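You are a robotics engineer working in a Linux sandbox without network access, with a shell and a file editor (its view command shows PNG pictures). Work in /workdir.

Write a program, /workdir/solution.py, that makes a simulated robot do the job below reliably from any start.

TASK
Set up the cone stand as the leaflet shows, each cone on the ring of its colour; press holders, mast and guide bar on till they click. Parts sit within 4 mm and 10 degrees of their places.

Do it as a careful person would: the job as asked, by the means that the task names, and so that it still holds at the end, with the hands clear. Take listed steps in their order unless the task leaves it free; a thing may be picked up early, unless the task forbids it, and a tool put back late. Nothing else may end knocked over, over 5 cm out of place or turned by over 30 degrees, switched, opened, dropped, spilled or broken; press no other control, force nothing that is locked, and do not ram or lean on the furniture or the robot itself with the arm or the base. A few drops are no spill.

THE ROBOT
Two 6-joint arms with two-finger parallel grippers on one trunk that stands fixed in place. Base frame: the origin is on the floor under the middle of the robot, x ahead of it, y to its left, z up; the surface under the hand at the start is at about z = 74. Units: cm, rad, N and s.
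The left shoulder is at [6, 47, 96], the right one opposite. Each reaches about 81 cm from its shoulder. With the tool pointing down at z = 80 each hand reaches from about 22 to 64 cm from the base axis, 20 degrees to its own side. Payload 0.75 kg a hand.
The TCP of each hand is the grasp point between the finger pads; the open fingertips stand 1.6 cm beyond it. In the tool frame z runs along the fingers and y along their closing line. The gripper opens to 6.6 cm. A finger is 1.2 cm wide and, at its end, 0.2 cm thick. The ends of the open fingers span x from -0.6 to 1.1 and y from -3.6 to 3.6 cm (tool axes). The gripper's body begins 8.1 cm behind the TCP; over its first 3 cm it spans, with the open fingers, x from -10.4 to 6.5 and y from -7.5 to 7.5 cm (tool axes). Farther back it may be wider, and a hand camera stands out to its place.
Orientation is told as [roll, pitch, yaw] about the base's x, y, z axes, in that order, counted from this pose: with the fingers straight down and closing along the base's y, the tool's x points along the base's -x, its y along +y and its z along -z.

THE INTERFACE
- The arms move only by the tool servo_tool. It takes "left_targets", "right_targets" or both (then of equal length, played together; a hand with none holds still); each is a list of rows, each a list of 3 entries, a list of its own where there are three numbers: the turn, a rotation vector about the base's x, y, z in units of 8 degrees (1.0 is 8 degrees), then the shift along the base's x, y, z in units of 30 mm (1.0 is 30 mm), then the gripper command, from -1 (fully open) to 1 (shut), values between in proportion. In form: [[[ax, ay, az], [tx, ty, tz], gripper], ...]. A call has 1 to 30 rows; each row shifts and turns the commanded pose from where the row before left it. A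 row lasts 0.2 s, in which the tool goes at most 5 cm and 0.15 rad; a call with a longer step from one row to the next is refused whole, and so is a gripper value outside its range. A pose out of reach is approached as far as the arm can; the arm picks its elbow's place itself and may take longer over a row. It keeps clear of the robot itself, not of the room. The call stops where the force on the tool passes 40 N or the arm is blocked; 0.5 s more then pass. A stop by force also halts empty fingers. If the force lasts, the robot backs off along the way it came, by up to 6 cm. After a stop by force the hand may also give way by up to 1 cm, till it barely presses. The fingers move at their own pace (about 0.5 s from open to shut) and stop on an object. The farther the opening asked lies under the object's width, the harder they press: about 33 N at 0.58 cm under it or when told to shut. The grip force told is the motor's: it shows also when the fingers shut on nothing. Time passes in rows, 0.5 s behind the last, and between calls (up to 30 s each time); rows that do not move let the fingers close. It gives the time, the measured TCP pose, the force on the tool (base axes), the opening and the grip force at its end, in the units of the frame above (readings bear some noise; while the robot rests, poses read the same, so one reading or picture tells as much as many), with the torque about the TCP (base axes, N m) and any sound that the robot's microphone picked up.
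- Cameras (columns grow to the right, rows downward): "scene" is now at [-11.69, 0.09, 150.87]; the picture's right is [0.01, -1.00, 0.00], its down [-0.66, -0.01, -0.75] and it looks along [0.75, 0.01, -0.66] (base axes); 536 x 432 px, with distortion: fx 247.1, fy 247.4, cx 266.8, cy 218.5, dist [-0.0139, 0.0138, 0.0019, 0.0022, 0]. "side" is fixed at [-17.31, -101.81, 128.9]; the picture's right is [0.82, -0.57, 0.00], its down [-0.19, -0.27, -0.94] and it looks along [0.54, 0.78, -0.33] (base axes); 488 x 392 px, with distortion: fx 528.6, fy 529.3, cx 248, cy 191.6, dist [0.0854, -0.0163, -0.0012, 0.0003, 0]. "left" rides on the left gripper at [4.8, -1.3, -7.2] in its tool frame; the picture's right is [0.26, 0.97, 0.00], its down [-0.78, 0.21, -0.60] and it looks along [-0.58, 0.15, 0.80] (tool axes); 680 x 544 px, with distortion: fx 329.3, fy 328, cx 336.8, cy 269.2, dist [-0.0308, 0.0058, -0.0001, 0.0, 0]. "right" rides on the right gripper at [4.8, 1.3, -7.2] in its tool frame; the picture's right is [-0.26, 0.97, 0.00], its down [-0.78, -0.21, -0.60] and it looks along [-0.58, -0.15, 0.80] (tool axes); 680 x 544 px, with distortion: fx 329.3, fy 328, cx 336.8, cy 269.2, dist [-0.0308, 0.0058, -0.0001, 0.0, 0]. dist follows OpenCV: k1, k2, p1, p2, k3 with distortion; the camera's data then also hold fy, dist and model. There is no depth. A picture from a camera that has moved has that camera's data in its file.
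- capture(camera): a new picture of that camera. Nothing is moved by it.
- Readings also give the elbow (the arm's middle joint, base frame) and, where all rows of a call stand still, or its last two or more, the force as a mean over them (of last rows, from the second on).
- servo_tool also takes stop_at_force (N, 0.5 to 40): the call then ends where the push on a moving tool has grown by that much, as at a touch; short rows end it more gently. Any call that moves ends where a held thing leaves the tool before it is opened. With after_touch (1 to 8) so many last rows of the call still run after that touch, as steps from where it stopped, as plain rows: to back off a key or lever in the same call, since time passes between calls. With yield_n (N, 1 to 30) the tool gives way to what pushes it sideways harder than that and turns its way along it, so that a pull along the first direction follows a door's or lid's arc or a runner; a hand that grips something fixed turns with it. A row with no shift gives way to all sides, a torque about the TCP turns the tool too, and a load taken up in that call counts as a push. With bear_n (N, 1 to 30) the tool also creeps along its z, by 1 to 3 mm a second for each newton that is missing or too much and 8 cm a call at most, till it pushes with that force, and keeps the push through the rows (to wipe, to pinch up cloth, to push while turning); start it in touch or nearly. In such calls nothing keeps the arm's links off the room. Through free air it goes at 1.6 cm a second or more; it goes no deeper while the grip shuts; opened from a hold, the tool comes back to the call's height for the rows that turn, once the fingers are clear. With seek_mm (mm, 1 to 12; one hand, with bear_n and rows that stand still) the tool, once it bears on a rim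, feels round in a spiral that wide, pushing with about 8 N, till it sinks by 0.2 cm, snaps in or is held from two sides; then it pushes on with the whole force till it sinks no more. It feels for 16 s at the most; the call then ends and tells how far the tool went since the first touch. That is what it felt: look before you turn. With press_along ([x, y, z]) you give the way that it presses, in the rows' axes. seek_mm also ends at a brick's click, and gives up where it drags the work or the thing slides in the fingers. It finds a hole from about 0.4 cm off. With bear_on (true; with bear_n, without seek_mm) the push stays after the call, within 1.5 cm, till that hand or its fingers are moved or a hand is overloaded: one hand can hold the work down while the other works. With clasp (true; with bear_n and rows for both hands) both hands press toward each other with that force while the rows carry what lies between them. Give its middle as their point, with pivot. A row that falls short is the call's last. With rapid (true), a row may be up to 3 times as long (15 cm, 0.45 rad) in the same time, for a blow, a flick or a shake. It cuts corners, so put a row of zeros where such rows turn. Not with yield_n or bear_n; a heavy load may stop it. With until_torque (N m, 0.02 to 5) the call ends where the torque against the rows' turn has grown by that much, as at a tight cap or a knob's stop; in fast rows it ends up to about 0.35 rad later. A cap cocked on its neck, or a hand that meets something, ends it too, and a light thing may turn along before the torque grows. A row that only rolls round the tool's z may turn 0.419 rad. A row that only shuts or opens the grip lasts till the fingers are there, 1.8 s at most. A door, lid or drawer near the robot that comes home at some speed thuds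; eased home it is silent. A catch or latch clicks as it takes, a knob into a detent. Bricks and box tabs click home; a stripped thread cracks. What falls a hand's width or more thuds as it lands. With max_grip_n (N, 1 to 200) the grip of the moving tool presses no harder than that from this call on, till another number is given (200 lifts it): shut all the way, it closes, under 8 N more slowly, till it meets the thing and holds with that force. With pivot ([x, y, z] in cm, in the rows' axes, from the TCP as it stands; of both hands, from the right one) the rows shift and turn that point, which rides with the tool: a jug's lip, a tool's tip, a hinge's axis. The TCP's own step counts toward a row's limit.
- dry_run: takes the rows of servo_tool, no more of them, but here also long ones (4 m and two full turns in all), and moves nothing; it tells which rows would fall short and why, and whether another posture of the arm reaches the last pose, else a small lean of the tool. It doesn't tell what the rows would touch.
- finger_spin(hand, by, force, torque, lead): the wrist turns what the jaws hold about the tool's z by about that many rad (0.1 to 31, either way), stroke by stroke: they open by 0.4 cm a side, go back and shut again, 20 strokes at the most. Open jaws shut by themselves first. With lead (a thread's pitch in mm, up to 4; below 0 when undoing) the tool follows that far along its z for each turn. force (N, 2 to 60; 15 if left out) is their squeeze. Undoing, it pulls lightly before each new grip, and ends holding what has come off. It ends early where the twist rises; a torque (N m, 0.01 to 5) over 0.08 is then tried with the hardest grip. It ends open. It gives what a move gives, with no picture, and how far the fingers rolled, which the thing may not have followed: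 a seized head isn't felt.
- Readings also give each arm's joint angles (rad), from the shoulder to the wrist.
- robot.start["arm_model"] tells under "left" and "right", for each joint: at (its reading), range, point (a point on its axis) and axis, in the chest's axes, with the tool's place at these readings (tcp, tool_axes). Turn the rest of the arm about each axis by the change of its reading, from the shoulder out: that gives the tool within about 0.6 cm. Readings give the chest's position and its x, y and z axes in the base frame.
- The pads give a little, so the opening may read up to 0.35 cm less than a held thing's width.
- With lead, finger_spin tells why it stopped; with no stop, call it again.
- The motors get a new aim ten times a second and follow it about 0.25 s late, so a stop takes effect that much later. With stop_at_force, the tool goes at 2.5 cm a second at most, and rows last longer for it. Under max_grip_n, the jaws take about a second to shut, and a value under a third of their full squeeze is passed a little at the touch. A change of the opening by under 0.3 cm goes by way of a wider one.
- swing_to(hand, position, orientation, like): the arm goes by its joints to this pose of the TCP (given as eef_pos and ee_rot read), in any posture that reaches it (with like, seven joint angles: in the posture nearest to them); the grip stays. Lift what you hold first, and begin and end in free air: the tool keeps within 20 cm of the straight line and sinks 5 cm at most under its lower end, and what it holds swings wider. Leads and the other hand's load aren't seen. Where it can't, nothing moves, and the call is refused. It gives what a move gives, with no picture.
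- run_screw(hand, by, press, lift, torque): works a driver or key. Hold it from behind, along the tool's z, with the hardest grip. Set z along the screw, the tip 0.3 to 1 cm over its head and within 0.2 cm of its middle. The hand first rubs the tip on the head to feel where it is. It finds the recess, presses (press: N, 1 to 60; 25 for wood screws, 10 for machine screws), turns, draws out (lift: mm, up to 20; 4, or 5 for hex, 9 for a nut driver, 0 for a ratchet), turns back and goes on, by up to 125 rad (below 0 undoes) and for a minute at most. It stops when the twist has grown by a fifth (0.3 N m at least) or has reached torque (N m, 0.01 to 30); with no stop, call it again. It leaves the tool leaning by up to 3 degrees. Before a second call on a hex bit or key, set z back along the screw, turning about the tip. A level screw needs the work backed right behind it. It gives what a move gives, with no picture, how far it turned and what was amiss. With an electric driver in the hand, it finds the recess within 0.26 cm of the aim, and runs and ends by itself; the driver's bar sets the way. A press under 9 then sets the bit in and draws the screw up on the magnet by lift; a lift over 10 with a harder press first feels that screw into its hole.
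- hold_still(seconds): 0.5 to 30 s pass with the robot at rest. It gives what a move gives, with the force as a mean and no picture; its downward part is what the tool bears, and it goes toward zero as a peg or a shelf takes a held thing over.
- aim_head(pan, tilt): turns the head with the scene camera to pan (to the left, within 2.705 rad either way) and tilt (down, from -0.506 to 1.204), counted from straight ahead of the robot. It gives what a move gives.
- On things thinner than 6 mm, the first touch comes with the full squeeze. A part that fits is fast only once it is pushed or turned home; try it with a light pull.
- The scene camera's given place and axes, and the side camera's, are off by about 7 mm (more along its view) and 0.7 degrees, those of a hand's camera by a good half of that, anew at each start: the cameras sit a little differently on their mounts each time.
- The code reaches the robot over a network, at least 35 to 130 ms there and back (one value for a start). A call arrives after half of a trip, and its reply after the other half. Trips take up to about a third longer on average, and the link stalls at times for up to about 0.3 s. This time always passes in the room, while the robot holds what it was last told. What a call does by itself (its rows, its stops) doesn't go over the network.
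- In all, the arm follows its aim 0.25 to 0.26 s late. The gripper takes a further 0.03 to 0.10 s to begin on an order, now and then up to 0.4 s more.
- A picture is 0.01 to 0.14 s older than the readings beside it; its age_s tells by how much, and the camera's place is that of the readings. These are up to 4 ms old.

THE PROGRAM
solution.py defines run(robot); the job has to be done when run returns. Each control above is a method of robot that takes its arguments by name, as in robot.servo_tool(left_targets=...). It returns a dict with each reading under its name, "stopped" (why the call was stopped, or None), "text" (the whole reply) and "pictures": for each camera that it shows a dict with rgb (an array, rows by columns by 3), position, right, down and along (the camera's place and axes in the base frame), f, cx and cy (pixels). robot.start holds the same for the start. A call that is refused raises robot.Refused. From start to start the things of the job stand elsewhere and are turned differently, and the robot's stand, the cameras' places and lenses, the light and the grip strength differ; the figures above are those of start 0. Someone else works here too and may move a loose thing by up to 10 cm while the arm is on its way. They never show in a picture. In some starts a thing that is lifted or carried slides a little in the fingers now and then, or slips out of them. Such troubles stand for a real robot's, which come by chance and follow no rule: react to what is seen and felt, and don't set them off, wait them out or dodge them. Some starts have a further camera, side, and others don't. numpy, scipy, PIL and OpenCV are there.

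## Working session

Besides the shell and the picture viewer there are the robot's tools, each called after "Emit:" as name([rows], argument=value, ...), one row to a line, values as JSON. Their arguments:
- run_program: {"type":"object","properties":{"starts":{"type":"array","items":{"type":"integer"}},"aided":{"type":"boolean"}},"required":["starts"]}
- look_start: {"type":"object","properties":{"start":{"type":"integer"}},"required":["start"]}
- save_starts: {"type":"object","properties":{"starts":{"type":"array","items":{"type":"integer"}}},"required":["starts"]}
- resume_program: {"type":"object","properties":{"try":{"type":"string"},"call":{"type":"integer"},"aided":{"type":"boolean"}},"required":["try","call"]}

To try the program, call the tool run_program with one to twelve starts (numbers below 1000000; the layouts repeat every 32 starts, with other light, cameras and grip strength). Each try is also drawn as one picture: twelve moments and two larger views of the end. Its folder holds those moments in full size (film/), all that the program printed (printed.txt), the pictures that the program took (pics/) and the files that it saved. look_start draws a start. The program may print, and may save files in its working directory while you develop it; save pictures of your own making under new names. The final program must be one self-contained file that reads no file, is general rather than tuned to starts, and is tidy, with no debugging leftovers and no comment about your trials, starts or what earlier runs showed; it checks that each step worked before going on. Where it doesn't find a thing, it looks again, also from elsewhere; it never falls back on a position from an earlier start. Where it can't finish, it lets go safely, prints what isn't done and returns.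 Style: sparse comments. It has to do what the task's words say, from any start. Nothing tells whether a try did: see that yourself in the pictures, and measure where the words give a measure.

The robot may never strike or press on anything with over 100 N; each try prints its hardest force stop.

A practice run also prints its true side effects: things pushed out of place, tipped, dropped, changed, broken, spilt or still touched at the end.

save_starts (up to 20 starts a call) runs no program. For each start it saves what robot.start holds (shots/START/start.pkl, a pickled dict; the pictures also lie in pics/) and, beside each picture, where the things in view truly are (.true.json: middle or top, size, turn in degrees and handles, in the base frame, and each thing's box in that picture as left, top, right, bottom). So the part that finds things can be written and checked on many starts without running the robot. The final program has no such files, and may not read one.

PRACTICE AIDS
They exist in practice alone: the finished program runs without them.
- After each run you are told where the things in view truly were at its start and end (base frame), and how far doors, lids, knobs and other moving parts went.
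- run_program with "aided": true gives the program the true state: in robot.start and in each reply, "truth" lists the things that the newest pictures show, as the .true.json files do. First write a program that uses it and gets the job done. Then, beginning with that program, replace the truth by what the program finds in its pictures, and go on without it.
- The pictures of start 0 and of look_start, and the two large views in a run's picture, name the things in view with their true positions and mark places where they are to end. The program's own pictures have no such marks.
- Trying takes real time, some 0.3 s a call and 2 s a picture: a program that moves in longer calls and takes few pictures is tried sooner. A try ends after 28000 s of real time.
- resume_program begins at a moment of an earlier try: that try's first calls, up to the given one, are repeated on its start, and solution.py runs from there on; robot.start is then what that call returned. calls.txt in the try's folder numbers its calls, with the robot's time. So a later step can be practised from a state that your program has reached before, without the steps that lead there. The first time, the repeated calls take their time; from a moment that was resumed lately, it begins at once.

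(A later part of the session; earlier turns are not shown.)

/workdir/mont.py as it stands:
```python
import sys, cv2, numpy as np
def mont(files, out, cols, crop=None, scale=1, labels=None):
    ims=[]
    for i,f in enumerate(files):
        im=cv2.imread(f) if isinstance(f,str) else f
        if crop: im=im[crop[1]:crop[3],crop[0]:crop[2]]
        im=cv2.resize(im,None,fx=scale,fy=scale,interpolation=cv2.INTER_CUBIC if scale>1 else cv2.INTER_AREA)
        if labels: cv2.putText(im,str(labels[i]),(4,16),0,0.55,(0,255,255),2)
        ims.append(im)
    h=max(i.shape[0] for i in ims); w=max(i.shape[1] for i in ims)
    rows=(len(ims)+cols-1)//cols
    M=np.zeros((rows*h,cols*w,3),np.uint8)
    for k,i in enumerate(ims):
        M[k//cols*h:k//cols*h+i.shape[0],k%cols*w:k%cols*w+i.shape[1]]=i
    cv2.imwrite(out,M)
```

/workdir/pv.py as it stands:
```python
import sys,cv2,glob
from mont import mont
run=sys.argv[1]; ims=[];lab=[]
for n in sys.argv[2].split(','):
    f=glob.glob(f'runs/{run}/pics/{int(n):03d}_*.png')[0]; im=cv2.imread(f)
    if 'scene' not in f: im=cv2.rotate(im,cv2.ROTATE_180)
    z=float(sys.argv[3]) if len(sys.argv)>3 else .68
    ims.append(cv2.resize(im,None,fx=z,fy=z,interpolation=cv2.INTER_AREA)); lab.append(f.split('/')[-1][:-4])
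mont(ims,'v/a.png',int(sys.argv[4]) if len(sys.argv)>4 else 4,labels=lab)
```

Emit:
run_program(starts=[222,223,224,225,226,227,228,229,230,231,239,250])

```text
start 222: the program ran to its end; ended at 797 s after 308 calls; force stops 0; side effects: none; picture: runs/041_start222/film.png
truly, at the start (base frame, cm): overlock cone middle [58.8, -24.5, 80.6], turned -136.0 degrees; overlock cone middle [43.2, 23.7, 80.6], turned -166.0 degrees; overlock cone middle [43.2, -30.0, 79.3], turned 168.0 degrees; overlock cone middle [60.4, 32.2, 80.6], turned 178.0 degrees; cone holder middle [30.4, 15.9, 76.8], turned 91.0 degrees; cone holder middle [46.4, 41.3, 76.1], turned -158.0 degrees; cone holder middle [30.4, -12.4, 76.8], turned 57.0 degrees; cone holder middle [35.0, -24.9, 77.4], turned 162.0 degrees; stand mast middle [42.5, 5.6, 76.6], turned -122.0 degrees; guide bar middle [36.7, 5.5, 76.3], turned -90.0 degrees; cone stand board middle [47.5, 5.5, 75.3], turned -90.0 degrees; stand base middle [53.0, 5.5, 78.3], turned -90.0 degrees
truly, at the end (base frame, cm): overlock cone middle [53.0, 17.4, 83.1], turned -110.0 degrees; overlock cone middle [53.1, 10.2, 83.1], turned -73.0 degrees; overlock cone middle [52.8, 0.6, 83.1], turned 95.0 degrees; overlock cone middle [52.9, -6.4, 83.1], turned 88.0 degrees; cone holder middle [52.9, 10.3, 79.6], turned -148.0 degrees; cone holder middle [53.0, 17.5, 79.6], turned -43.0 degrees; cone holder middle [52.9, 0.7, 79.6], turned -63.0 degrees; cone holder middle [52.8, -6.5, 79.6], turned -63.0 degrees; stand mast middle [52.9, 5.5, 90.3], turned -91.0 degrees; guide bar middle [52.9, 5.5, 102.8], turned -91.0 degrees
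Trouble: the left arm can't reach
The cone stand is set up.

start 223: the program ran to its end; ended at 708 s after 284 calls; force stops 0; side effects: none; picture: runs/041_start223/film.png
truly, at the start (base frame, cm): overlock cone middle [32.5, -24.5, 80.6], turned 162.0 degrees; overlock cone middle [37.0, 40.4, 79.3], turned 140.0 degrees; overlock cone middle [43.3, -35.2, 76.4], turned 20.0 degrees; overlock cone middle [67.7, 34.5, 76.4], turned -91.0 degrees; cone holder middle [38.9, 27.5, 77.4], turned -31.0 degrees; cone holder middle [45.6, 38.7, 76.8], turned 26.0 degrees; cone holder middle [54.8, -26.8, 77.0], turned -176.0 degrees; cone holder middle [30.5, -13.6, 77.4], turned 12.0 degrees; stand mast middle [37.5, 5.6, 76.6], turned -114.0 degrees; guide bar middle [31.7, 5.5, 76.3], turned -90.0 degrees; cone stand board middle [42.5, 5.5, 75.3], turned -90.0 degrees; stand base middle [48.0, 5.5, 78.3], turned -90.0 degrees; cone stand leaflet middle [72.2, -4.7, 87.3], turned -92.0 degrees
truly, at the end (base frame, cm): overlock cone middle [48.1, 17.6, 83.1], turned 69.0 degrees; overlock cone middle [47.9, 10.4, 83.1], turned -87.0 degrees; overlock cone middle [48.0, 0.8, 83.2], turned 17.0 degrees; overlock cone middle [48.1, -6.6, 83.1], turned -107.0 degrees; cone holder middle [48.0, 10.3, 79.6], turned 85.0 degrees; cone holder middle [48.0, 17.5, 79.6], turned 148.0 degrees; cone holder middle [48.0, -6.5, 79.6], turned -101.0 degrees; cone holder middle [48.0, 0.7, 79.7], turned 148.0 degrees; stand mast middle [48.0, 5.5, 90.3], turned -92.0 degrees; guide bar middle [48.0, 5.5, 102.8], turned -91.0 degrees
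The cone stand is set up.

start 224: the program ran to its end; ended at 762 s after 302 calls; force stops 0; side effects: none; picture: runs/041_start224/film.png
truly, at the start (base frame, cm): overlock cone middle [43.2, -35.3, 79.3], turned 91.0 degrees; overlock cone middle [52.7, 30.9, 80.6], turned -54.0 degrees; overlock cone middle [54.6, -34.8, 79.3], turned 179.0 degrees; overlock cone middle [40.7, 39.7, 76.3], turned -165.0 degrees; cone holder middle [64.0, 32.7, 77.0], turned -106.0 degrees; cone holder middle [41.8, 21.5, 77.4], turned 23.0 degrees; cone holder middle [42.5, -24.0, 77.4], turned -57.0 degrees; cone holder middle [65.0, -27.4, 77.4], turned -111.0 degrees; stand mast middle [47.5, 0.6, 76.6], turned -116.0 degrees; guide bar middle [41.7, 0.5, 76.3], turned -90.0 degrees; cone stand board middle [52.5, 0.5, 75.3], turned -90.0 degrees; stand base middle [58.0, 0.5, 78.3], turned -90.0 degrees
truly, at the end (base frame, cm): overlock cone middle [58.1, 12.5, 83.1], turned 98.0 degrees; overlock cone middle [58.1, 5.2, 83.1], turned -8.0 degrees; overlock cone middle [58.0, -4.2, 83.1], turned -46.0 degrees; overlock cone middle [57.9, -11.6, 83.1], turned -37.0 degrees; cone holder middle [58.0, 12.5, 79.6], turned 176.0 degrees; cone holder middle [58.0, 5.3, 79.6], turned -125.0 degrees; cone holder middle [58.0, -4.3, 79.6], turned 94.0 degrees; cone holder middle [58.0, -11.5, 79.6], turned -99.0 degrees; stand mast middle [58.0, 0.5, 90.3], turned 90.0 degrees; guide bar middle [58.0, 0.5, 102.8], turned -91.0 degrees
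The cone stand is set up.

start 225: the program ran to its end; ended at 806 s after 315 calls; force stops 0; side effects: none; picture: runs/041_start225/film.png
truly, at the start (base frame, cm): overlock cone middle [62.1, -34.6, 76.4], turned 31.0 degrees; overlock cone middle [46.6, 24.7, 79.3], turned 136.0 degrees; overlock cone middle [31.9, -34.9, 80.6], turned -96.0 degrees; overlock cone middle [37.7, 25.0, 79.3], turned -10.0 degrees; cone holder middle [40.7, 11.3, 77.4], turned 179.0 degrees; cone holder middle [28.1, 9.6, 77.4], turned -52.0 degrees; cone holder middle [35.4, -44.7, 76.1], turned -34.0 degrees; cone holder middle [46.7, -43.5, 76.1], turned -85.0 degrees; stand mast middle [32.5, -9.4, 76.6], turned -115.0 degrees; guide bar middle [26.7, -9.5, 76.3], turned -90.0 degrees; cone stand board middle [37.5, -9.5, 75.3], turned -90.0 degrees; stand base middle [43.0, -9.5, 78.3], turned -90.0 degrees; cone stand leaflet middle [65.8, -2.5, 87.3], turned -91.0 degrees
truly, at the end (base frame, cm): overlock cone middle [43.1, 2.5, 83.1], turned -139.0 degrees; overlock cone middle [42.9, -4.6, 83.1], turned -137.0 degrees; overlock cone middle [43.0, -14.4, 83.1], turned 60.0 degrees; overlock cone middle [42.9, -21.6, 83.2], turned 175.0 degrees; cone holder middle [43.0, 2.5, 79.6], turned -102.0 degrees; cone holder middle [43.0, -4.7, 79.6], turned 58.0 degrees; cone holder middle [43.0, -14.3, 79.6], turned 159.0 degrees; cone holder middle [43.0, -21.5, 79.7], turned 171.0 degrees; stand mast middle [43.0, -9.5, 90.3], turned 91.0 degrees; guide bar middle [43.0, -9.5, 102.8], turned -90.0 degrees
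Trouble: the red cone slipped out of the hand
The cone stand is set up.

start 226: the program ran to its end; ended at 904 s after 357 calls; force stops 0; side effects: none; picture: runs/041_start226/film.png
truly, at the start (base frame, cm): overlock cone middle [70.3, -31.5, 76.3], turned 76.0 degrees; overlock cone middle [51.0, 30.9, 79.3], turned 48.0 degrees; overlock cone middle [30.1, -43.4, 76.3], turned -26.0 degrees; overlock cone middle [59.7, 21.8, 80.6], turned -177.0 degrees; cone holder middle [50.8, 21.5, 77.4], turned 170.0 degrees; cone holder middle [41.0, 32.2, 76.1], turned -177.0 degrees; cone holder middle [51.8, -40.8, 76.1], turned 176.0 degrees; cone holder middle [42.8, -40.2, 76.1], turned -151.0 degrees; stand mast middle [42.5, -4.4, 76.6], turned -120.0 degrees; guide bar middle [33.8, -13.4, 76.1], turned -72.0 degrees; cone stand board middle [47.5, -4.5, 75.3], turned -90.0 degrees; stand base middle [53.0, -4.5, 78.3], turned -90.0 degrees
truly, at the end (base frame, cm): overlock cone middle [53.0, 7.5, 83.1], turned 21.0 degrees; overlock cone middle [53.0, 0.4, 83.1], turned 119.0 degrees; overlock cone middle [53.1, -9.2, 83.1], turned 113.0 degrees; overlock cone middle [53.1, -16.5, 83.2], turned 97.0 degrees; cone holder middle [53.0, 7.5, 79.6], turned 111.0 degrees; cone holder middle [53.0, 0.3, 79.6], turned 22.0 degrees; cone holder middle [53.0, -16.5, 79.7], turned 89.0 degrees; cone holder middle [53.0, -9.3, 79.6], turned 139.0 degrees; stand mast middle [53.0, -4.5, 90.3], turned 90.0 degrees; guide bar middle [53.0, -4.5, 102.8], turned -90.0 degrees
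Trouble: the hand missed the blue cone
Trouble: the right arm can't reach
The cone stand is set up.

start 227: the program ran to its end; ended at 793 s after 315 calls; force stops 0; side effects: none; picture: runs/041_start227/film.png
truly, at the start (base frame, cm): overlock cone middle [44.8, -35.4, 76.4], turned 17.0 degrees; overlock cone middle [51.0, 26.1, 80.6], turned 155.0 degrees; overlock cone middle [62.5, -30.3, 76.3], turned 48.0 degrees; overlock cone middle [30.1, 41.4, 79.3], turned -37.0 degrees; cone holder middle [52.9, 34.6, 77.4], turned -75.0 degrees; cone holder middle [42.5, 34.1, 77.4], turned 142.0 degrees; cone holder middle [44.7, -17.8, 77.4], turned 106.0 degrees; cone holder middle [28.3, -20.3, 77.4], turned -172.0 degrees; stand mast middle [37.5, 5.6, 76.6], turned -119.0 degrees; guide bar middle [29.5, 13.3, 76.1], turned -88.0 degrees; cone stand board middle [42.5, 5.5, 75.3], turned -90.0 degrees; stand base middle [48.0, 5.5, 78.3], turned -90.0 degrees; cone stand leaflet middle [74.2, 2.8, 87.3], turned -88.0 degrees
truly, at the end (base frame, cm): overlock cone middle [48.0, 17.4, 83.1], turned 57.0 degrees; overlock cone middle [48.0, 10.3, 83.1], turned -57.0 degrees; overlock cone middle [48.0, 0.8, 83.1], turned 67.0 degrees; overlock cone middle [48.0, -6.6, 83.1], turned -6.0 degrees; cone holder middle [48.0, 10.3, 79.6], turned -14.0 degrees; cone holder middle [48.0, 17.5, 79.6], turned -26.0 degrees; cone holder middle [48.0, -6.5, 79.6], turned 13.0 degrees; cone holder middle [48.0, 0.7, 79.6], turned 100.0 degrees; stand mast middle [48.0, 5.5, 90.3], turned -89.0 degrees; guide bar middle [48.0, 5.5, 102.8], turned -90.0 degrees
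Trouble: the guide bar has turned in the hand
The cone stand is set up.

start 228: the program ran to its end; ended at 750 s after 316 calls; force stops 0; side effects: none; picture: runs/041_start228/film.png
truly, at the start (base frame, cm): overlock cone middle [33.2, -17.9, 80.6], turned 55.0 degrees; overlock cone middle [54.5, 23.8, 80.6], turned -133.0 degrees; overlock cone middle [46.4, -28.0, 80.6], turned -118.0 degrees; overlock cone middle [72.3, 22.5, 76.4], turned 99.0 degrees; cone holder middle [47.2, 32.3, 76.1], turned 66.0 degrees; cone holder middle [40.3, 22.8, 77.4], turned 134.0 degrees; cone holder middle [61.0, -35.3, 77.4], turned -159.0 degrees; cone holder middle [36.9, -38.2, 76.1], turned 28.0 degrees; stand mast middle [42.5, -4.4, 76.6], turned -117.0 degrees; guide bar middle [31.2, 18.2, 74.9], turned 86.0 degrees; cone stand board middle [47.5, -4.5, 75.3], turned -90.0 degrees; stand base middle [53.0, -4.5, 78.3], turned -90.0 degrees
truly, at the end (base frame, cm): overlock cone middle [53.1, 7.5, 83.1], turned 113.0 degrees; overlock cone middle [53.0, 0.2, 83.2], turned -84.0 degrees; overlock cone middle [53.0, -9.2, 83.2], turned -2.0 degrees; overlock cone middle [53.0, -16.5, 83.1], turned 161.0 degrees; cone holder middle [53.0, 7.5, 79.6], turned 129.0 degrees; cone holder middle [53.0, 0.3, 79.7], turned -140.0 degrees; cone holder middle [53.0, -16.5, 79.6], turned -129.0 degrees; cone holder middle [53.0, -9.3, 79.7], turned -175.0 degrees; stand mast middle [53.0, -4.5, 90.3], turned 92.0 degrees; guide bar middle [53.0, -4.5, 102.8], turned 91.0 degrees
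The cone stand is set up.

start 229: the program ran to its end; ended at 719 s after 287 calls; force stops 0; side effects: none; picture: runs/041_start229/film.png
truly, at the start (base frame, cm): overlock cone middle [56.9, -27.1, 80.6], turned -91.0 degrees; overlock cone middle [45.5, 25.7, 80.6], turned 81.0 degrees; overlock cone middle [41.6, -29.8, 80.6], turned -161.0 degrees; overlock cone middle [66.3, 28.3, 76.4], turned -104.0 degrees; cone holder middle [27.7, 20.9, 77.4], turned 149.0 degrees; cone holder middle [48.8, 36.5, 76.1], turned -11.0 degrees; cone holder middle [38.5, -19.0, 77.4], turned -90.0 degrees; cone holder middle [27.7, -25.6, 77.4], turned 28.0 degrees; stand mast middle [37.5, 0.6, 76.6], turned -123.0 degrees; guide bar middle [32.1, -4.1, 76.4], turned -96.0 degrees; cone stand board middle [42.5, 0.5, 75.3], turned -90.0 degrees; stand base middle [48.0, 0.5, 78.3], turned -90.0 degrees; cone stand leaflet middle [72.1, 0.6, 87.3], turned -82.0 degrees
truly, at the end (base frame, cm): overlock cone middle [48.0, 12.6, 83.1], turned -106.0 degrees; overlock cone middle [48.0, 5.3, 83.1], turned -138.0 degrees; overlock cone middle [47.9, -4.2, 83.1], turned -38.0 degrees; overlock cone middle [47.9, -11.5, 83.1], turned 49.0 degrees; cone holder middle [48.0, 5.3, 79.6], turned -96.0 degrees; cone holder middle [48.0, 12.5, 79.6], turned 62.0 degrees; cone holder middle [48.0, -11.5, 79.6], turned -16.0 degrees; cone holder middle [48.0, -4.3, 79.6], turned -66.0 degrees; stand mast middle [48.0, 0.5, 90.3], turned 88.0 degrees; guide bar middle [48.0, 0.5, 102.8], turned -90.0 degrees
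The cone stand is set up.

start 230: the program ran to its end; ended at 810 s after 321 calls; force stops 0; side effects: none; picture: runs/041_start230/film.png
truly, at the start (base frame, cm): overlock cone middle [59.7, -26.9, 80.6], turned -83.0 degrees; overlock cone middle [50.1, 31.2, 80.6], turned -89.0 degrees; overlock cone middle [46.2, -33.4, 79.3], turned 101.0 degrees; overlock cone middle [57.7, 39.2, 76.4], turned -173.0 degrees; cone holder middle [36.7, 32.1, 77.0], turned 83.0 degrees; cone holder middle [42.0, -0.1, 77.4], turned -81.0 degrees; cone holder middle [54.7, -35.3, 76.1], turned -16.0 degrees; cone holder middle [37.0, -33.3, 76.1], turned 138.0 degrees; stand mast middle [47.5, 0.6, 76.6], turned -119.0 degrees; guide bar middle [46.2, -19.2, 76.1], turned 0.0 degrees; cone stand board middle [52.5, 0.5, 75.3], turned -90.0 degrees; stand base middle [58.0, 0.5, 78.3], turned -90.0 degrees
truly, at the end (base frame, cm): overlock cone middle [57.8, 12.4, 83.1], turned -38.0 degrees; overlock cone middle [57.8, 5.0, 83.1], turned -29.0 degrees; overlock cone middle [57.6, -4.4, 83.1], turned -111.0 degrees; overlock cone middle [57.4, -11.7, 83.1], turned 158.0 degrees; cone holder middle [57.9, 12.4, 79.6], turned -76.0 degrees; cone holder middle [57.8, 5.2, 79.6], turned -110.0 degrees; cone holder middle [57.5, -11.6, 79.6], turned -84.0 degrees; cone holder middle [57.6, -4.4, 79.6], turned -73.0 degrees; stand mast middle [57.7, 0.4, 90.3], turned -91.0 degrees; guide bar middle [57.7, 0.4, 102.8], turned 89.0 degrees
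The cone stand is set up.

start 231: the program ran to its end; ended at 723 s after 293 calls; force stops 0; side effects: none; picture: runs/041_start231/film.png
truly, at the start (base frame, cm): overlock cone middle [61.6, -21.6, 80.6], turned 48.0 degrees; overlock cone middle [43.6, 40.9, 79.3], turned 69.0 degrees; overlock cone middle [48.3, -29.2, 79.3], turned -60.0 degrees; overlock cone middle [58.2, 45.5, 76.3], turned -168.0 degrees; cone holder middle [41.6, 26.4, 77.4], turned 29.0 degrees; cone holder middle [30.5, 29.0, 76.8], turned 179.0 degrees; cone holder middle [39.1, -30.2, 76.1], turned 14.0 degrees; cone holder middle [35.6, -14.8, 77.4], turned 98.0 degrees; stand mast middle [42.5, 5.6, 76.6], turned -122.0 degrees; guide bar middle [36.7, 5.5, 76.3], turned -90.0 degrees; cone stand board middle [47.5, 5.5, 75.3], turned -90.0 degrees; stand base middle [53.0, 5.5, 78.3], turned -90.0 degrees
truly, at the end (base frame, cm): overlock cone middle [53.0, 17.5, 83.1], turned 131.0 degrees; overlock cone middle [52.9, 10.4, 83.1], turned -69.0 degrees; overlock cone middle [53.0, 0.6, 83.1], turned 96.0 degrees; overlock cone middle [52.9, -6.4, 83.1], turned -54.0 degrees; cone holder middle [53.0, 17.5, 79.6], turned -31.0 degrees; cone holder middle [53.0, 10.3, 79.6], turned -75.0 degrees; cone holder middle [53.0, -6.5, 79.6], turned 96.0 degrees; cone holder middle [53.0, 0.7, 79.6], turned -127.0 degrees; stand mast middle [53.0, 5.5, 90.3], turned -91.0 degrees; guide bar middle [53.0, 5.5, 102.8], turned -91.0 degrees
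The cone stand is set up.

start 239: the program ran to its end; ended at 792 s after 323 calls; force stops 0; side effects: none; picture: runs/041_start239/film.png
truly, at the start (base frame, cm): overlock cone middle [39.9, -19.0, 80.6], turned -118.0 degrees; overlock cone middle [49.0, 24.3, 80.6], turned 25.0 degrees; overlock cone middle [46.3, -34.1, 79.3], turned 0.0 degrees; overlock cone middle [57.2, 34.9, 79.3], turned -142.0 degrees; cone holder middle [37.3, 36.0, 76.1], turned -111.0 degrees; cone holder middle [35.9, 19.5, 77.4], turned 23.0 degrees; cone holder middle [30.3, -27.8, 76.8], turned -88.0 degrees; cone holder middle [55.8, -34.5, 76.1], turned -106.0 degrees; stand mast middle [42.5, 0.6, 76.6], turned -115.0 degrees; guide bar middle [31.4, -1.4, 74.9], turned -86.0 degrees; cone stand board middle [47.5, 0.5, 75.3], turned -90.0 degrees; stand base middle [53.0, 0.5, 78.3], turned -90.0 degrees; cone stand leaflet middle [76.8, 2.2, 87.3], turned -94.0 degrees
truly, at the end (base frame, cm): overlock cone middle [53.0, 12.4, 83.1], turned -135.0 degrees; overlock cone middle [53.0, 5.2, 83.1], turned 109.0 degrees; overlock cone middle [53.0, -4.4, 83.1], turned -58.0 degrees; overlock cone middle [52.9, -11.5, 83.1], turned -113.0 degrees; cone holder middle [53.0, 12.5, 79.6], turned 116.0 degrees; cone holder middle [53.0, 5.3, 79.6], turned -120.0 degrees; cone holder middle [53.0, -4.3, 79.6], turned -176.0 degrees; cone holder middle [53.0, -11.5, 79.6], turned -118.0 degrees; stand mast middle [53.0, 0.5, 90.3], turned 90.0 degrees; guide bar middle [53.0, 0.5, 102.8], turned -92.0 degrees
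The cone stand is set up.

start 250: the program ran to its end; ended at 738 s after 300 calls; force stops 0; side effects: none; picture: runs/041_start250/film.png
truly, at the start (base frame, cm): overlock cone middle [61.8, -33.2, 80.6], turned 162.0 degrees; overlock cone middle [43.2, 29.8, 79.3], turned -2.0 degrees; overlock cone middle [49.4, -35.2, 80.6], turned 35.0 degrees; overlock cone middle [61.3, 21.5, 80.6], turned 75.0 degrees; cone holder middle [38.9, 20.4, 77.4], turned -118.0 degrees; cone holder middle [40.0, 12.9, 77.4], turned -162.0 degrees; cone holder middle [37.0, -27.0, 77.4], turned -167.0 degrees; cone holder middle [31.0, -35.1, 76.9], turned 116.0 degrees; stand mast middle [42.5, -4.4, 76.6], turned -128.0 degrees; guide bar middle [30.2, 10.1, 74.9], turned -90.0 degrees; cone stand board middle [47.5, -4.5, 75.3], turned -90.0 degrees; stand base middle [53.0, -4.5, 78.3], turned -90.0 degrees; cone stand leaflet middle [78.4, -8.9, 87.3], turned -89.0 degrees
truly, at the end (base frame, cm): overlock cone middle [52.9, 7.6, 83.1], turned -111.0 degrees; overlock cone middle [53.0, 0.3, 83.1], turned -172.0 degrees; overlock cone middle [53.0, -9.3, 83.1], turned 155.0 degrees; overlock cone middle [53.0, -16.6, 83.2], turned 1.0 degrees; cone holder middle [53.0, 7.5, 79.6], turned 105.0 degrees; cone holder middle [53.0, 0.3, 79.6], turned -103.0 degrees; cone holder middle [53.0, -9.3, 79.6], turned 87.0 degrees; cone holder middle [53.0, -16.5, 79.7], turned -59.0 degrees; stand mast middle [53.0, -4.5, 90.3], turned 89.0 degrees; guide bar middle [53.0, -4.5, 102.8], turned 90.0 degrees
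The cone stand is set up.
```

View /workdir/runs/041_start226/film.png

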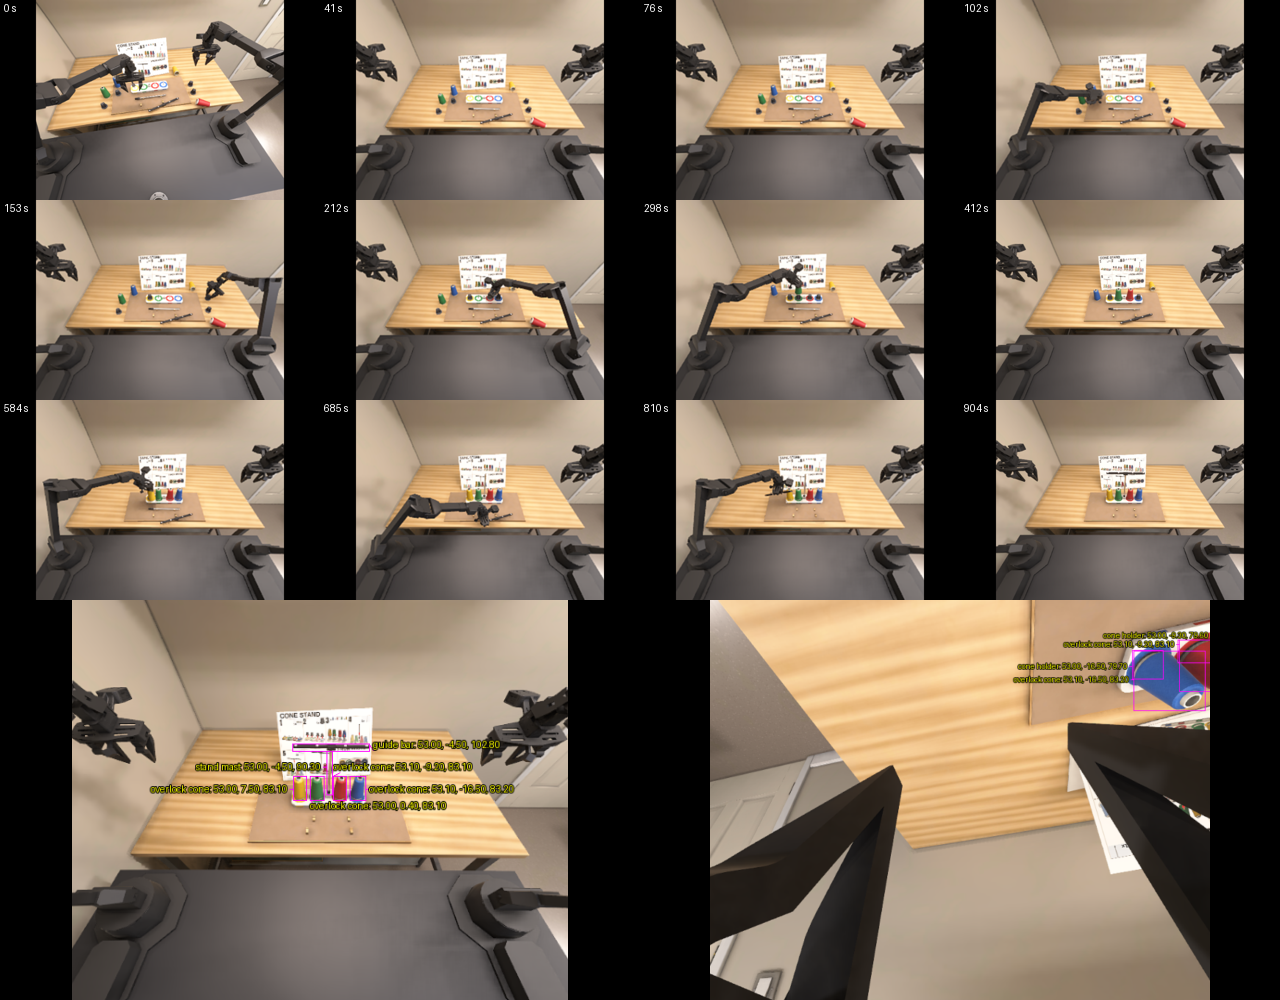

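```bash
cd /workdir; head -3 runs/041_start226/calls.txt; ls runs/041_start226/pics/*.png | sed 's/.*\///;s/.png//' | tr '\n' ' '
```

```text
1 3.3 s servo_tool
2 8.3 s servo_tool
3 9.5 s aim_head
000_left 000_right 000_scene 000_side 005_scene 007_left 010_left 014_right 017_right 021_scene 024_right 027_right 030_right 033_right 038_left 040_left 043_left 046_left 052_left 055_left 062_left 074_right 080_right 083_right 089_right 098_right 104_right 107_right 112_right 123_left 129_left 132_left 139_left 148_left 155_left 157_left 164_left 170_left 173_right 179_right 182_right 185_left 190_left 196_right 200_left 207_scene 209_right 212_left 216_left 221_left 226_left 229_right 236_right 241_right 245_right 250_right 253_right 258_right 261_right 264_left 270_left 276_left 279_left 285_left 288_right 294_right 297_right 300_left 302_left 305_left 309_left 318_left 324_left 326_left 328_right 335_right 339_right 342_left 344_left 346_left 351_left 352_right 358_right 360_left 366_left 373_left 375_right 377_right 379_right 384_right 395_scene 397_left 399_left 403_right 405_right 
```

```bash
cd /workdir && python3 pv.py 041_start226 185,190,196,200,207,209,212,216 0.48 4 2>&1 | tail -2
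```

```text
(no output)
```

View /workdir/v/a.png

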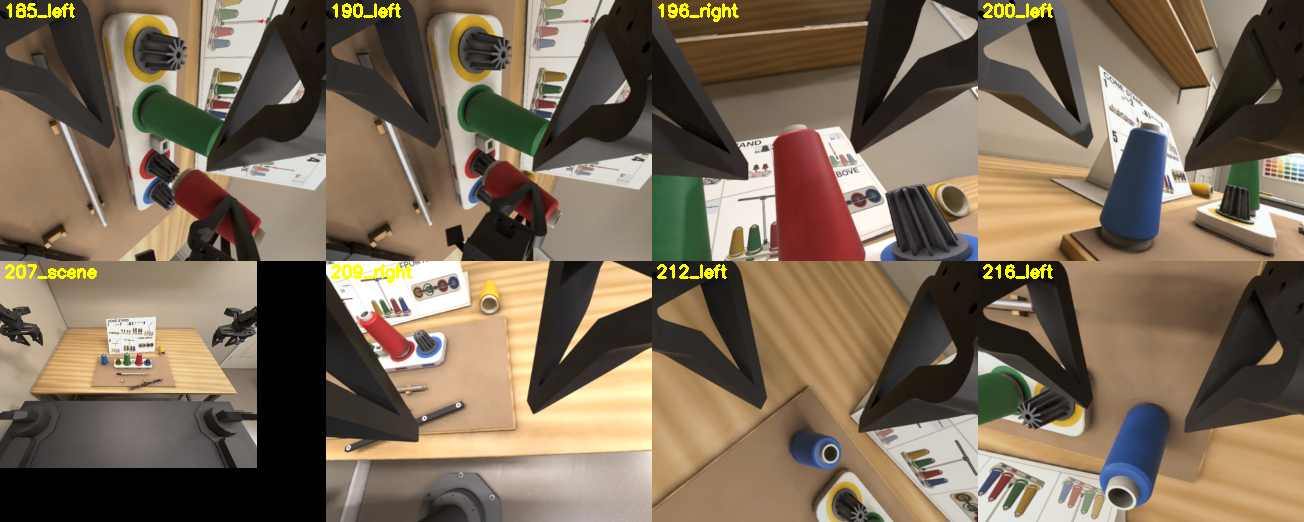

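Emit:
run_program(starts=[232,233,234,235,236,237,238,240,241,242,243,244])

```text
start 232: the program ran to its end; ended at 787 s after 305 calls; force stops 0; side effects: none; picture: runs/042_start232/film.png
truly, at the start (base frame, cm): overlock cone middle [70.2, -19.4, 76.4], turned 43.0 degrees; overlock cone middle [47.1, 32.4, 80.6], turned -113.0 degrees; overlock cone middle [46.0, -28.5, 79.3], turned 58.0 degrees; overlock cone middle [40.6, 41.0, 79.3], turned -68.0 degrees; cone holder middle [30.3, 27.5, 76.8], turned -26.0 degrees; cone holder middle [31.1, 17.8, 76.9], turned 2.0 degrees; cone holder middle [50.4, -17.4, 77.4], turned -135.0 degrees; cone holder middle [31.1, -15.1, 76.9], turned 144.0 degrees; stand mast middle [42.5, 5.6, 76.6], turned -115.0 degrees; guide bar middle [36.7, 5.5, 76.3], turned -90.0 degrees; cone stand board middle [47.5, 5.5, 75.3], turned -90.0 degrees; stand base middle [53.0, 5.5, 78.3], turned -90.0 degrees
truly, at the end (base frame, cm): overlock cone middle [53.0, 17.5, 83.1], turned 53.0 degrees; overlock cone middle [52.9, 10.3, 83.1], turned 139.0 degrees; overlock cone middle [53.0, 0.6, 83.1], turned -22.0 degrees; overlock cone middle [53.0, -6.6, 83.1], turned 6.0 degrees; cone holder middle [53.0, 17.5, 79.6], turned 145.0 degrees; cone holder middle [53.0, 10.3, 79.6], turned 142.0 degrees; cone holder middle [53.0, -6.5, 79.6], turned -48.0 degrees; cone holder middle [53.0, 0.7, 79.6], turned 26.0 degrees; stand mast middle [53.0, 5.5, 90.3], turned -90.0 degrees; guide bar middle [53.0, 5.5, 102.8], turned -90.0 degrees
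The cone stand is set up.

start 233: the program ran to its end; ended at 688 s after 275 calls; force stops 0; side effects: none; picture: runs/042_start233/film.png
truly, at the start (base frame, cm): overlock cone middle [54.8, -37.0, 80.6], turned -47.0 degrees; overlock cone middle [49.0, 29.6, 76.3], turned -13.0 degrees; overlock cone middle [37.4, -28.0, 80.6], turned 102.0 degrees; overlock cone middle [60.0, 30.8, 76.4], turned 176.0 degrees; cone holder middle [44.4, 10.7, 77.4], turned 1.0 degrees; cone holder middle [34.5, 9.7, 77.4], turned 38.0 degrees; cone holder middle [39.7, -44.4, 76.1], turned -156.0 degrees; cone holder middle [48.2, -44.9, 76.1], turned 95.0 degrees; stand mast middle [42.5, -9.4, 76.6], turned -116.0 degrees; guide bar middle [34.8, -8.4, 76.1], turned -90.0 degrees; cone stand board middle [47.5, -9.5, 75.3], turned -90.0 degrees; stand base middle [53.0, -9.5, 78.3], turned -90.0 degrees; cone stand leaflet middle [77.3, -0.7, 87.3], turned -89.0 degrees
truly, at the end (base frame, cm): overlock cone middle [52.9, 2.5, 83.1], turned -100.0 degrees; overlock cone middle [53.0, -4.7, 83.1], turned -51.0 degrees; overlock cone middle [53.0, -14.3, 83.1], turned 47.0 degrees; overlock cone middle [53.0, -21.5, 83.1], turned -112.0 degrees; cone holder middle [53.0, 2.5, 79.6], turned 60.0 degrees; cone holder middle [53.0, -4.7, 79.6], turned 49.0 degrees; cone holder middle [53.0, -14.3, 79.6], turned 139.0 degrees; cone holder middle [53.0, -21.5, 79.6], turned -66.0 degrees; stand mast middle [53.0, -9.5, 90.3], turned 91.0 degrees; guide bar middle [53.0, -9.5, 102.8], turned -90.0 degrees
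The cone stand is set up.

start 234: the program ran to its end; ended at 699 s after 286 calls; force stops 0; side effects: none; picture: runs/042_start234/film.png
truly, at the start (base frame, cm): overlock cone middle [39.4, -45.4, 79.3], turned 130.0 degrees; overlock cone middle [36.9, 12.5, 80.6], turned -36.0 degrees; overlock cone middle [51.5, -30.9, 80.6], turned 155.0 degrees; overlock cone middle [51.8, 16.8, 80.6], turned -85.0 degrees; cone holder middle [28.4, 9.7, 77.4], turned -23.0 degrees; cone holder middle [44.6, 25.9, 76.1], turned 83.0 degrees; cone holder middle [33.3, -30.0, 77.4], turned -76.0 degrees; cone holder middle [50.7, -40.1, 77.4], turned -92.0 degrees; stand mast middle [37.5, -9.4, 76.6], turned -120.0 degrees; guide bar middle [31.7, -9.5, 76.3], turned -90.0 degrees; cone stand board middle [42.5, -9.5, 75.3], turned -90.0 degrees; stand base middle [48.0, -9.5, 78.3], turned -90.0 degrees; cone stand leaflet middle [74.2, -5.6, 87.3], turned -96.0 degrees
truly, at the end (base frame, cm): overlock cone middle [47.9, 2.6, 83.1], turned -93.0 degrees; overlock cone middle [48.0, -4.7, 83.1], turned 84.0 degrees; overlock cone middle [47.9, -14.3, 83.1], turned 167.0 degrees; overlock cone middle [47.9, -21.4, 83.1], turned 11.0 degrees; cone holder middle [48.0, -4.7, 79.6], turned -53.0 degrees; cone holder middle [48.0, 2.5, 79.6], turned -174.0 degrees; cone holder middle [48.0, -14.3, 79.6], turned -148.0 degrees; cone holder middle [48.0, -21.5, 79.6], turned 92.0 degrees; stand mast middle [48.0, -9.5, 90.3], turned 92.0 degrees; guide bar middle [48.0, -9.5, 102.8], turned 90.0 degrees
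The cone stand is set up.

start 235: the program ran to its end; ended at 715 s after 307 calls; force stops 0; side effects: none; picture: runs/042_start235/film.png
truly, at the start (base frame, cm): overlock cone middle [62.4, -44.4, 76.4], turned 176.0 degrees; overlock cone middle [40.0, 16.0, 80.6], turned -107.0 degrees; overlock cone middle [53.4, -40.6, 79.3], turned -77.0 degrees; overlock cone middle [58.6, 29.9, 79.3], turned -156.0 degrees; cone holder middle [47.2, 24.4, 77.4], turned -159.0 degrees; cone holder middle [37.3, 28.0, 76.9], turned -116.0 degrees; cone holder middle [53.4, -33.3, 77.4], turned 1.0 degrees; cone holder middle [66.4, -16.7, 77.4], turned 91.0 degrees; stand mast middle [47.5, -4.4, 76.6], turned -111.0 degrees; guide bar middle [38.0, -2.5, 76.1], turned 78.0 degrees; cone stand board middle [52.5, -4.5, 75.3], turned -90.0 degrees; stand base middle [58.0, -4.5, 78.3], turned -90.0 degrees
truly, at the end (base frame, cm): overlock cone middle [57.8, 7.6, 83.2], turned -31.0 degrees; overlock cone middle [58.0, 0.4, 83.1], turned -138.0 degrees; overlock cone middle [58.1, -9.2, 83.1], turned -179.0 degrees; overlock cone middle [57.9, -16.6, 83.1], turned 135.0 degrees; cone holder middle [57.9, 7.5, 79.7], turned -111.0 degrees; cone holder middle [57.9, 0.3, 79.6], turned 80.0 degrees; cone holder middle [58.0, -9.3, 79.6], turned 154.0 degrees; cone holder middle [58.0, -16.5, 79.6], turned 94.0 degrees; stand mast middle [57.9, -4.5, 90.3], turned 90.0 degrees; guide bar middle [57.9, -4.5, 102.8], turned -90.0 degrees
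The cone stand is set up.

start 236: the program ran to its end; ended at 730 s after 300 calls; force stops 0; side effects: none; picture: runs/042_start236/film.png
truly, at the start (base frame, cm): overlock cone middle [58.9, -45.4, 76.4], turned 1.0 degrees; overlock cone middle [37.9, 32.0, 79.3], turned 47.0 degrees; overlock cone middle [47.7, -25.3, 80.6], turned -61.0 degrees; overlock cone middle [48.3, 20.1, 80.6], turned 4.0 degrees; cone holder middle [50.7, 30.3, 76.1], turned -33.0 degrees; cone holder middle [60.5, 27.7, 77.0], turned 69.0 degrees; cone holder middle [34.4, -22.0, 77.4], turned 24.0 degrees; cone holder middle [30.6, -30.8, 76.8], turned -140.0 degrees; stand mast middle [42.5, -4.4, 76.6], turned -116.0 degrees; guide bar middle [34.1, -2.7, 76.1], turned 90.0 degrees; cone stand board middle [47.5, -4.5, 75.3], turned -90.0 degrees; stand base middle [53.0, -4.5, 78.3], turned -90.0 degrees; cone stand leaflet middle [74.5, -8.9, 87.3], turned -91.0 degrees
truly, at the end (base frame, cm): overlock cone middle [52.9, 7.5, 83.1], turned 123.0 degrees; overlock cone middle [53.0, 0.3, 83.1], turned 122.0 degrees; overlock cone middle [53.0, -9.3, 83.1], turned -163.0 degrees; overlock cone middle [53.0, -16.4, 83.1], turned -147.0 degrees; cone holder middle [53.0, 0.3, 79.6], turned -3.0 degrees; cone holder middle [53.0, 7.5, 79.6], turned -17.0 degrees; cone holder middle [53.0, -9.3, 79.6], turned 167.0 degrees; cone holder middle [53.0, -16.5, 79.6], turned 18.0 degrees; stand mast middle [53.0, -4.5, 90.3], turned 89.0 degrees; guide bar middle [53.0, -4.5, 102.8], turned 91.0 degrees
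The cone stand is set up.

start 237: the program ran to its end; ended at 797 s after 334 calls; force stops 0; side effects: none; picture: runs/042_start237/film.png
truly, at the start (base frame, cm): overlock cone middle [41.7, -12.8, 80.6], turned 90.0 degrees; overlock cone middle [47.6, 36.1, 80.6], turned -170.0 degrees; overlock cone middle [70.8, -26.4, 76.4], turned -18.0 degrees; overlock cone middle [66.6, 31.5, 79.3], turned 166.0 degrees; cone holder middle [38.9, 29.1, 77.4], turned 78.0 degrees; cone holder middle [58.0, 40.3, 76.1], turned -90.0 degrees; cone holder middle [30.3, -13.2, 76.8], turned 167.0 degrees; cone holder middle [41.7, -22.4, 77.4], turned -88.0 degrees; stand mast middle [42.5, 5.6, 76.6], turned -113.0 degrees; guide bar middle [36.1, 8.3, 76.2], turned 84.0 degrees; cone stand board middle [47.5, 5.5, 75.3], turned -90.0 degrees; stand base middle [53.0, 5.5, 78.3], turned -90.0 degrees
truly, at the end (base frame, cm): overlock cone middle [52.9, 17.5, 83.1], turned 56.0 degrees; overlock cone middle [53.0, 10.3, 83.1], turned 42.0 degrees; overlock cone middle [52.9, 0.6, 83.1], turned -133.0 degrees; overlock cone middle [53.0, -6.5, 83.1], turned 100.0 degrees; cone holder middle [53.0, 10.3, 79.6], turned -54.0 degrees; cone holder middle [53.0, 17.5, 79.6], turned -44.0 degrees; cone holder middle [53.0, 0.7, 79.6], turned 76.0 degrees; cone holder middle [53.0, -6.5, 79.6], turned 120.0 degrees; stand mast middle [53.0, 5.5, 90.3], turned -90.0 degrees; guide bar middle [53.0, 5.5, 102.8], turned 90.0 degrees
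Trouble: the guide bar didn't click
The cone stand is set up.

start 238: the program ran to its end; ended at 843 s after 349 calls; force stops 0; side effects: none; picture: runs/042_start238/film.png
truly, at the start (base frame, cm): overlock cone middle [55.9, -14.7, 80.6], turned 90.0 degrees; overlock cone middle [52.8, 39.8, 79.3], turned 28.0 degrees; overlock cone middle [40.6, -12.4, 80.6], turned -147.0 degrees; overlock cone middle [43.6, 27.1, 80.6], turned 68.0 degrees; cone holder middle [37.7, 38.4, 76.8], turned -35.0 degrees; cone holder middle [55.8, 25.1, 77.4], turned 177.0 degrees; cone holder middle [35.7, -20.6, 76.8], turned -70.0 degrees; cone holder middle [47.3, -28.0, 76.1], turned 34.0 degrees; stand mast middle [47.5, 5.6, 76.6], turned -110.0 degrees; guide bar middle [37.7, 6.5, 76.1], turned -90.0 degrees; cone stand board middle [52.5, 5.5, 75.3], turned -90.0 degrees; stand base middle [58.0, 5.5, 78.3], turned -90.0 degrees
truly, at the end (base frame, cm): overlock cone middle [58.0, 17.4, 83.1], turned 139.0 degrees; overlock cone middle [58.0, 10.2, 83.1], turned 103.0 degrees; overlock cone middle [57.9, 0.6, 83.1], turned -99.0 degrees; overlock cone middle [57.9, -6.6, 83.2], turned 116.0 degrees; cone holder middle [57.9, 10.3, 79.6], turned 114.0 degrees; cone holder middle [58.0, 17.5, 79.6], turned -137.0 degrees; cone holder middle [57.9, 0.7, 79.6], turned 153.0 degrees; cone holder middle [57.8, -6.5, 79.7], turned -7.0 degrees; stand mast middle [57.9, 5.5, 90.3], turned -90.0 degrees; guide bar middle [57.9, 5.5, 102.8], turned -90.0 degrees
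Trouble: a holder has turned in the hand
The cone stand is set up.

start 240: the program ran to its end; ended at 854 s after 326 calls; force stops 0; side effects: none; picture: runs/042_start240/film.png
truly, at the start (base frame, cm): overlock cone middle [46.9, -40.2, 76.4], turned 176.0 degrees; overlock cone middle [39.3, 37.3, 79.3], turned -29.0 degrees; overlock cone middle [56.4, -29.4, 80.6], turned -3.0 degrees; overlock cone middle [58.8, 28.3, 80.6], turned -10.0 degrees; cone holder middle [30.2, 30.2, 76.7], turned 73.0 degrees; cone holder middle [40.0, 18.4, 77.4], turned -47.0 degrees; cone holder middle [37.3, -17.8, 77.4], turned -99.0 degrees; cone holder middle [48.1, -23.4, 77.4], turned 163.0 degrees; stand mast middle [42.5, 0.6, 76.6], turned -123.0 degrees; guide bar middle [36.7, 0.5, 76.3], turned -90.0 degrees; cone stand board middle [47.5, 0.5, 75.3], turned -90.0 degrees; stand base middle [53.0, 0.5, 78.3], turned -90.0 degrees
truly, at the end (base frame, cm): overlock cone middle [53.0, 12.4, 83.1], turned 8.0 degrees; overlock cone middle [53.0, 5.2, 83.1], turned 34.0 degrees; overlock cone middle [53.0, -4.2, 83.1], turned -31.0 degrees; overlock cone middle [52.9, -11.5, 83.1], turned 21.0 degrees; cone holder middle [53.0, 12.5, 79.6], turned -154.0 degrees; cone holder middle [53.0, 5.3, 79.6], turned 41.0 degrees; cone holder middle [53.0, -4.3, 79.6], turned 170.0 degrees; cone holder middle [53.0, -11.5, 79.6], turned -79.0 degrees; stand mast middle [53.0, 0.5, 90.3], turned 90.0 degrees; guide bar middle [53.0, 0.5, 102.8], turned -91.0 degrees
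Trouble: the right arm can't reach
Trouble: the right arm can't reach
The cone stand is set up.

start 241: the program ran to its end; ended at 749 s after 307 calls; force stops 0; side effects: none; picture: runs/042_start241/film.png
truly, at the start (base frame, cm): overlock cone middle [57.0, -29.3, 80.6], turned -90.0 degrees; overlock cone middle [48.3, 34.5, 79.3], turned -162.0 degrees; overlock cone middle [46.1, -30.3, 80.6], turned -180.0 degrees; overlock cone middle [59.9, 28.3, 80.6], turned 64.0 degrees; cone holder middle [35.0, 24.7, 77.4], turned -2.0 degrees; cone holder middle [37.0, 36.6, 76.1], turned 172.0 degrees; cone holder middle [33.6, -15.8, 77.4], turned 85.0 degrees; cone holder middle [45.1, -23.2, 77.4], turned -77.0 degrees; stand mast middle [42.5, 0.6, 76.6], turned -125.0 degrees; guide bar middle [31.4, 4.3, 75.0], turned 85.0 degrees; cone stand board middle [47.5, 0.5, 75.3], turned -90.0 degrees; stand base middle [53.0, 0.5, 78.3], turned -90.0 degrees; cone stand leaflet middle [76.0, -9.2, 87.3], turned -84.0 degrees
truly, at the end (base frame, cm): overlock cone middle [53.0, 12.5, 83.1], turned -116.0 degrees; overlock cone middle [52.9, 5.2, 83.1], turned 26.0 degrees; overlock cone middle [53.0, -4.2, 83.1], turned -11.0 degrees; overlock cone middle [52.9, -11.4, 83.1], turned 93.0 degrees; cone holder middle [52.9, 5.3, 79.6], turned 102.0 degrees; cone holder middle [52.9, 12.5, 79.6], turned 49.0 degrees; cone holder middle [52.9, -4.3, 79.6], turned -127.0 degrees; cone holder middle [52.9, -11.5, 79.6], turned 58.0 degrees; stand mast middle [52.9, 0.5, 90.3], turned 89.0 degrees; guide bar middle [52.9, 0.5, 102.8], turned 91.0 degrees
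The cone stand is set up.

start 242: the program ran to its end; ended at 806 s after 328 calls; force stops 0; side effects: none; picture: runs/042_start242/film.png
truly, at the start (base frame, cm): overlock cone middle [54.3, -28.9, 79.3], turned 82.0 degrees; overlock cone middle [47.3, 34.5, 80.6], turned 35.0 degrees; overlock cone middle [34.8, -18.9, 80.6], turned -148.0 degrees; overlock cone middle [35.7, 30.6, 80.6], turned 145.0 degrees; cone holder middle [57.9, 35.3, 77.4], turned -151.0 degrees; cone holder middle [30.6, 7.4, 76.8], turned -96.0 degrees; cone holder middle [65.0, -21.2, 76.7], turned -146.0 degrees; cone holder middle [44.7, -29.6, 76.1], turned 57.0 degrees; stand mast middle [42.5, 5.6, 76.6], turned -107.0 degrees; guide bar middle [36.7, 5.5, 76.3], turned -90.0 degrees; cone stand board middle [47.5, 5.5, 75.3], turned -90.0 degrees; stand base middle [53.0, 5.5, 78.3], turned -90.0 degrees
truly, at the end (base frame, cm): overlock cone middle [53.0, 17.4, 83.1], turned -87.0 degrees; overlock cone middle [52.9, 10.1, 83.1], turned -71.0 degrees; overlock cone middle [52.9, 0.7, 83.1], turned 103.0 degrees; overlock cone middle [52.7, -6.7, 83.1], turned 7.0 degrees; cone holder middle [53.0, 17.4, 79.6], turned -72.0 degrees; cone holder middle [52.9, 10.2, 79.6], turned 68.0 degrees; cone holder middle [52.9, 0.6, 79.6], turned -150.0 degrees; cone holder middle [52.8, -6.6, 79.6], turned -20.0 degrees; stand mast middle [52.9, 5.4, 90.3], turned -90.0 degrees; guide bar middle [52.9, 5.4, 102.8], turned -91.0 degrees
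Trouble: the yellow cone slipped out of the hand
The cone stand is set up.

start 243: the program ran to its end; ended at 937 s after 352 calls; force stops 0; side effects: none; picture: runs/042_start243/film.png
truly, at the start (base frame, cm): overlock cone middle [56.9, -21.1, 80.6], turned 93.0 degrees; overlock cone middle [43.2, 31.0, 80.6], turned 111.0 degrees; overlock cone middle [32.6, -16.9, 80.6], turned -11.0 degrees; overlock cone middle [65.5, 33.1, 79.3], turned -171.0 degrees; cone holder middle [33.2, 33.8, 77.4], turned 50.0 degrees; cone holder middle [30.5, 17.0, 76.8], turned 104.0 degrees; cone holder middle [64.4, -22.9, 76.8], turned -88.0 degrees; cone holder middle [30.4, -4.7, 76.8], turned 73.0 degrees; stand mast middle [42.5, 5.6, 76.6], turned -113.0 degrees; guide bar middle [36.7, 5.5, 76.3], turned -90.0 degrees; cone stand board middle [47.5, 5.5, 75.3], turned -90.0 degrees; stand base middle [53.0, 5.5, 78.3], turned -90.0 degrees
truly, at the end (base frame, cm): overlock cone middle [53.0, 17.6, 83.2], turned 86.0 degrees; overlock cone middle [52.9, 10.4, 83.1], turned 156.0 degrees; overlock cone middle [53.0, 0.7, 83.1], turned 51.0 degrees; overlock cone middle [53.2, -6.4, 83.1], turned 127.0 degrees; cone holder middle [53.0, 17.6, 79.7], turned -116.0 degrees; cone holder middle [53.0, 10.4, 79.6], turned -131.0 degrees; cone holder middle [53.1, 0.8, 79.6], turned -130.0 degrees; cone holder middle [53.1, -6.4, 79.6], turned -48.0 degrees; stand mast middle [53.1, 5.6, 90.3], turned -90.0 degrees; guide bar middle [53.1, 5.6, 102.8], turned -90.0 degrees
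Trouble: the right arm can't reach
Trouble: the mast wasn't where the other hand expected it
The cone stand is set up.

start 244: the program ran to its end; ended at 709 s after 296 calls; force stops 0; side effects: none; picture: runs/042_start244/film.png
truly, at the start (base frame, cm): overlock cone middle [28.8, -13.6, 80.6], turned 110.0 degrees; overlock cone middle [42.8, 27.3, 80.6], turned -15.0 degrees; overlock cone middle [49.7, -38.6, 76.4], turned -1.0 degrees; overlock cone middle [53.0, 22.0, 80.6], turned -90.0 degrees; cone holder middle [33.3, 33.5, 76.8], turned 74.0 degrees; cone holder middle [55.3, 30.8, 77.4], turned 26.0 degrees; cone holder middle [37.4, -36.1, 76.1], turned 108.0 degrees; cone holder middle [30.7, -22.6, 77.4], turned 76.0 degrees; stand mast middle [37.5, 0.6, 76.6], turned -114.0 degrees; guide bar middle [28.9, 10.8, 76.1], turned -70.0 degrees; cone stand board middle [42.5, 0.5, 75.3], turned -90.0 degrees; stand base middle [48.0, 0.5, 78.3], turned -90.0 degrees; cone stand leaflet middle [72.5, 0.9, 87.3], turned -92.0 degrees
truly, at the end (base frame, cm): overlock cone middle [48.0, 12.6, 83.2], turned 162.0 degrees; overlock cone middle [48.0, 5.2, 83.1], turned -132.0 degrees; overlock cone middle [48.0, -4.3, 83.1], turned 72.0 degrees; overlock cone middle [48.0, -11.5, 83.1], turned 168.0 degrees; cone holder middle [48.0, 5.3, 79.6], turned -93.0 degrees; cone holder middle [48.0, 12.5, 79.7], turned 147.0 degrees; cone holder middle [48.0, -11.5, 79.6], turned 82.0 degrees; cone holder middle [48.0, -4.3, 79.6], turned -55.0 degrees; stand mast middle [48.0, 0.5, 90.3], turned 88.0 degrees; guide bar middle [48.0, 0.5, 102.8], turned -91.0 degrees
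The cone stand is set up.
```

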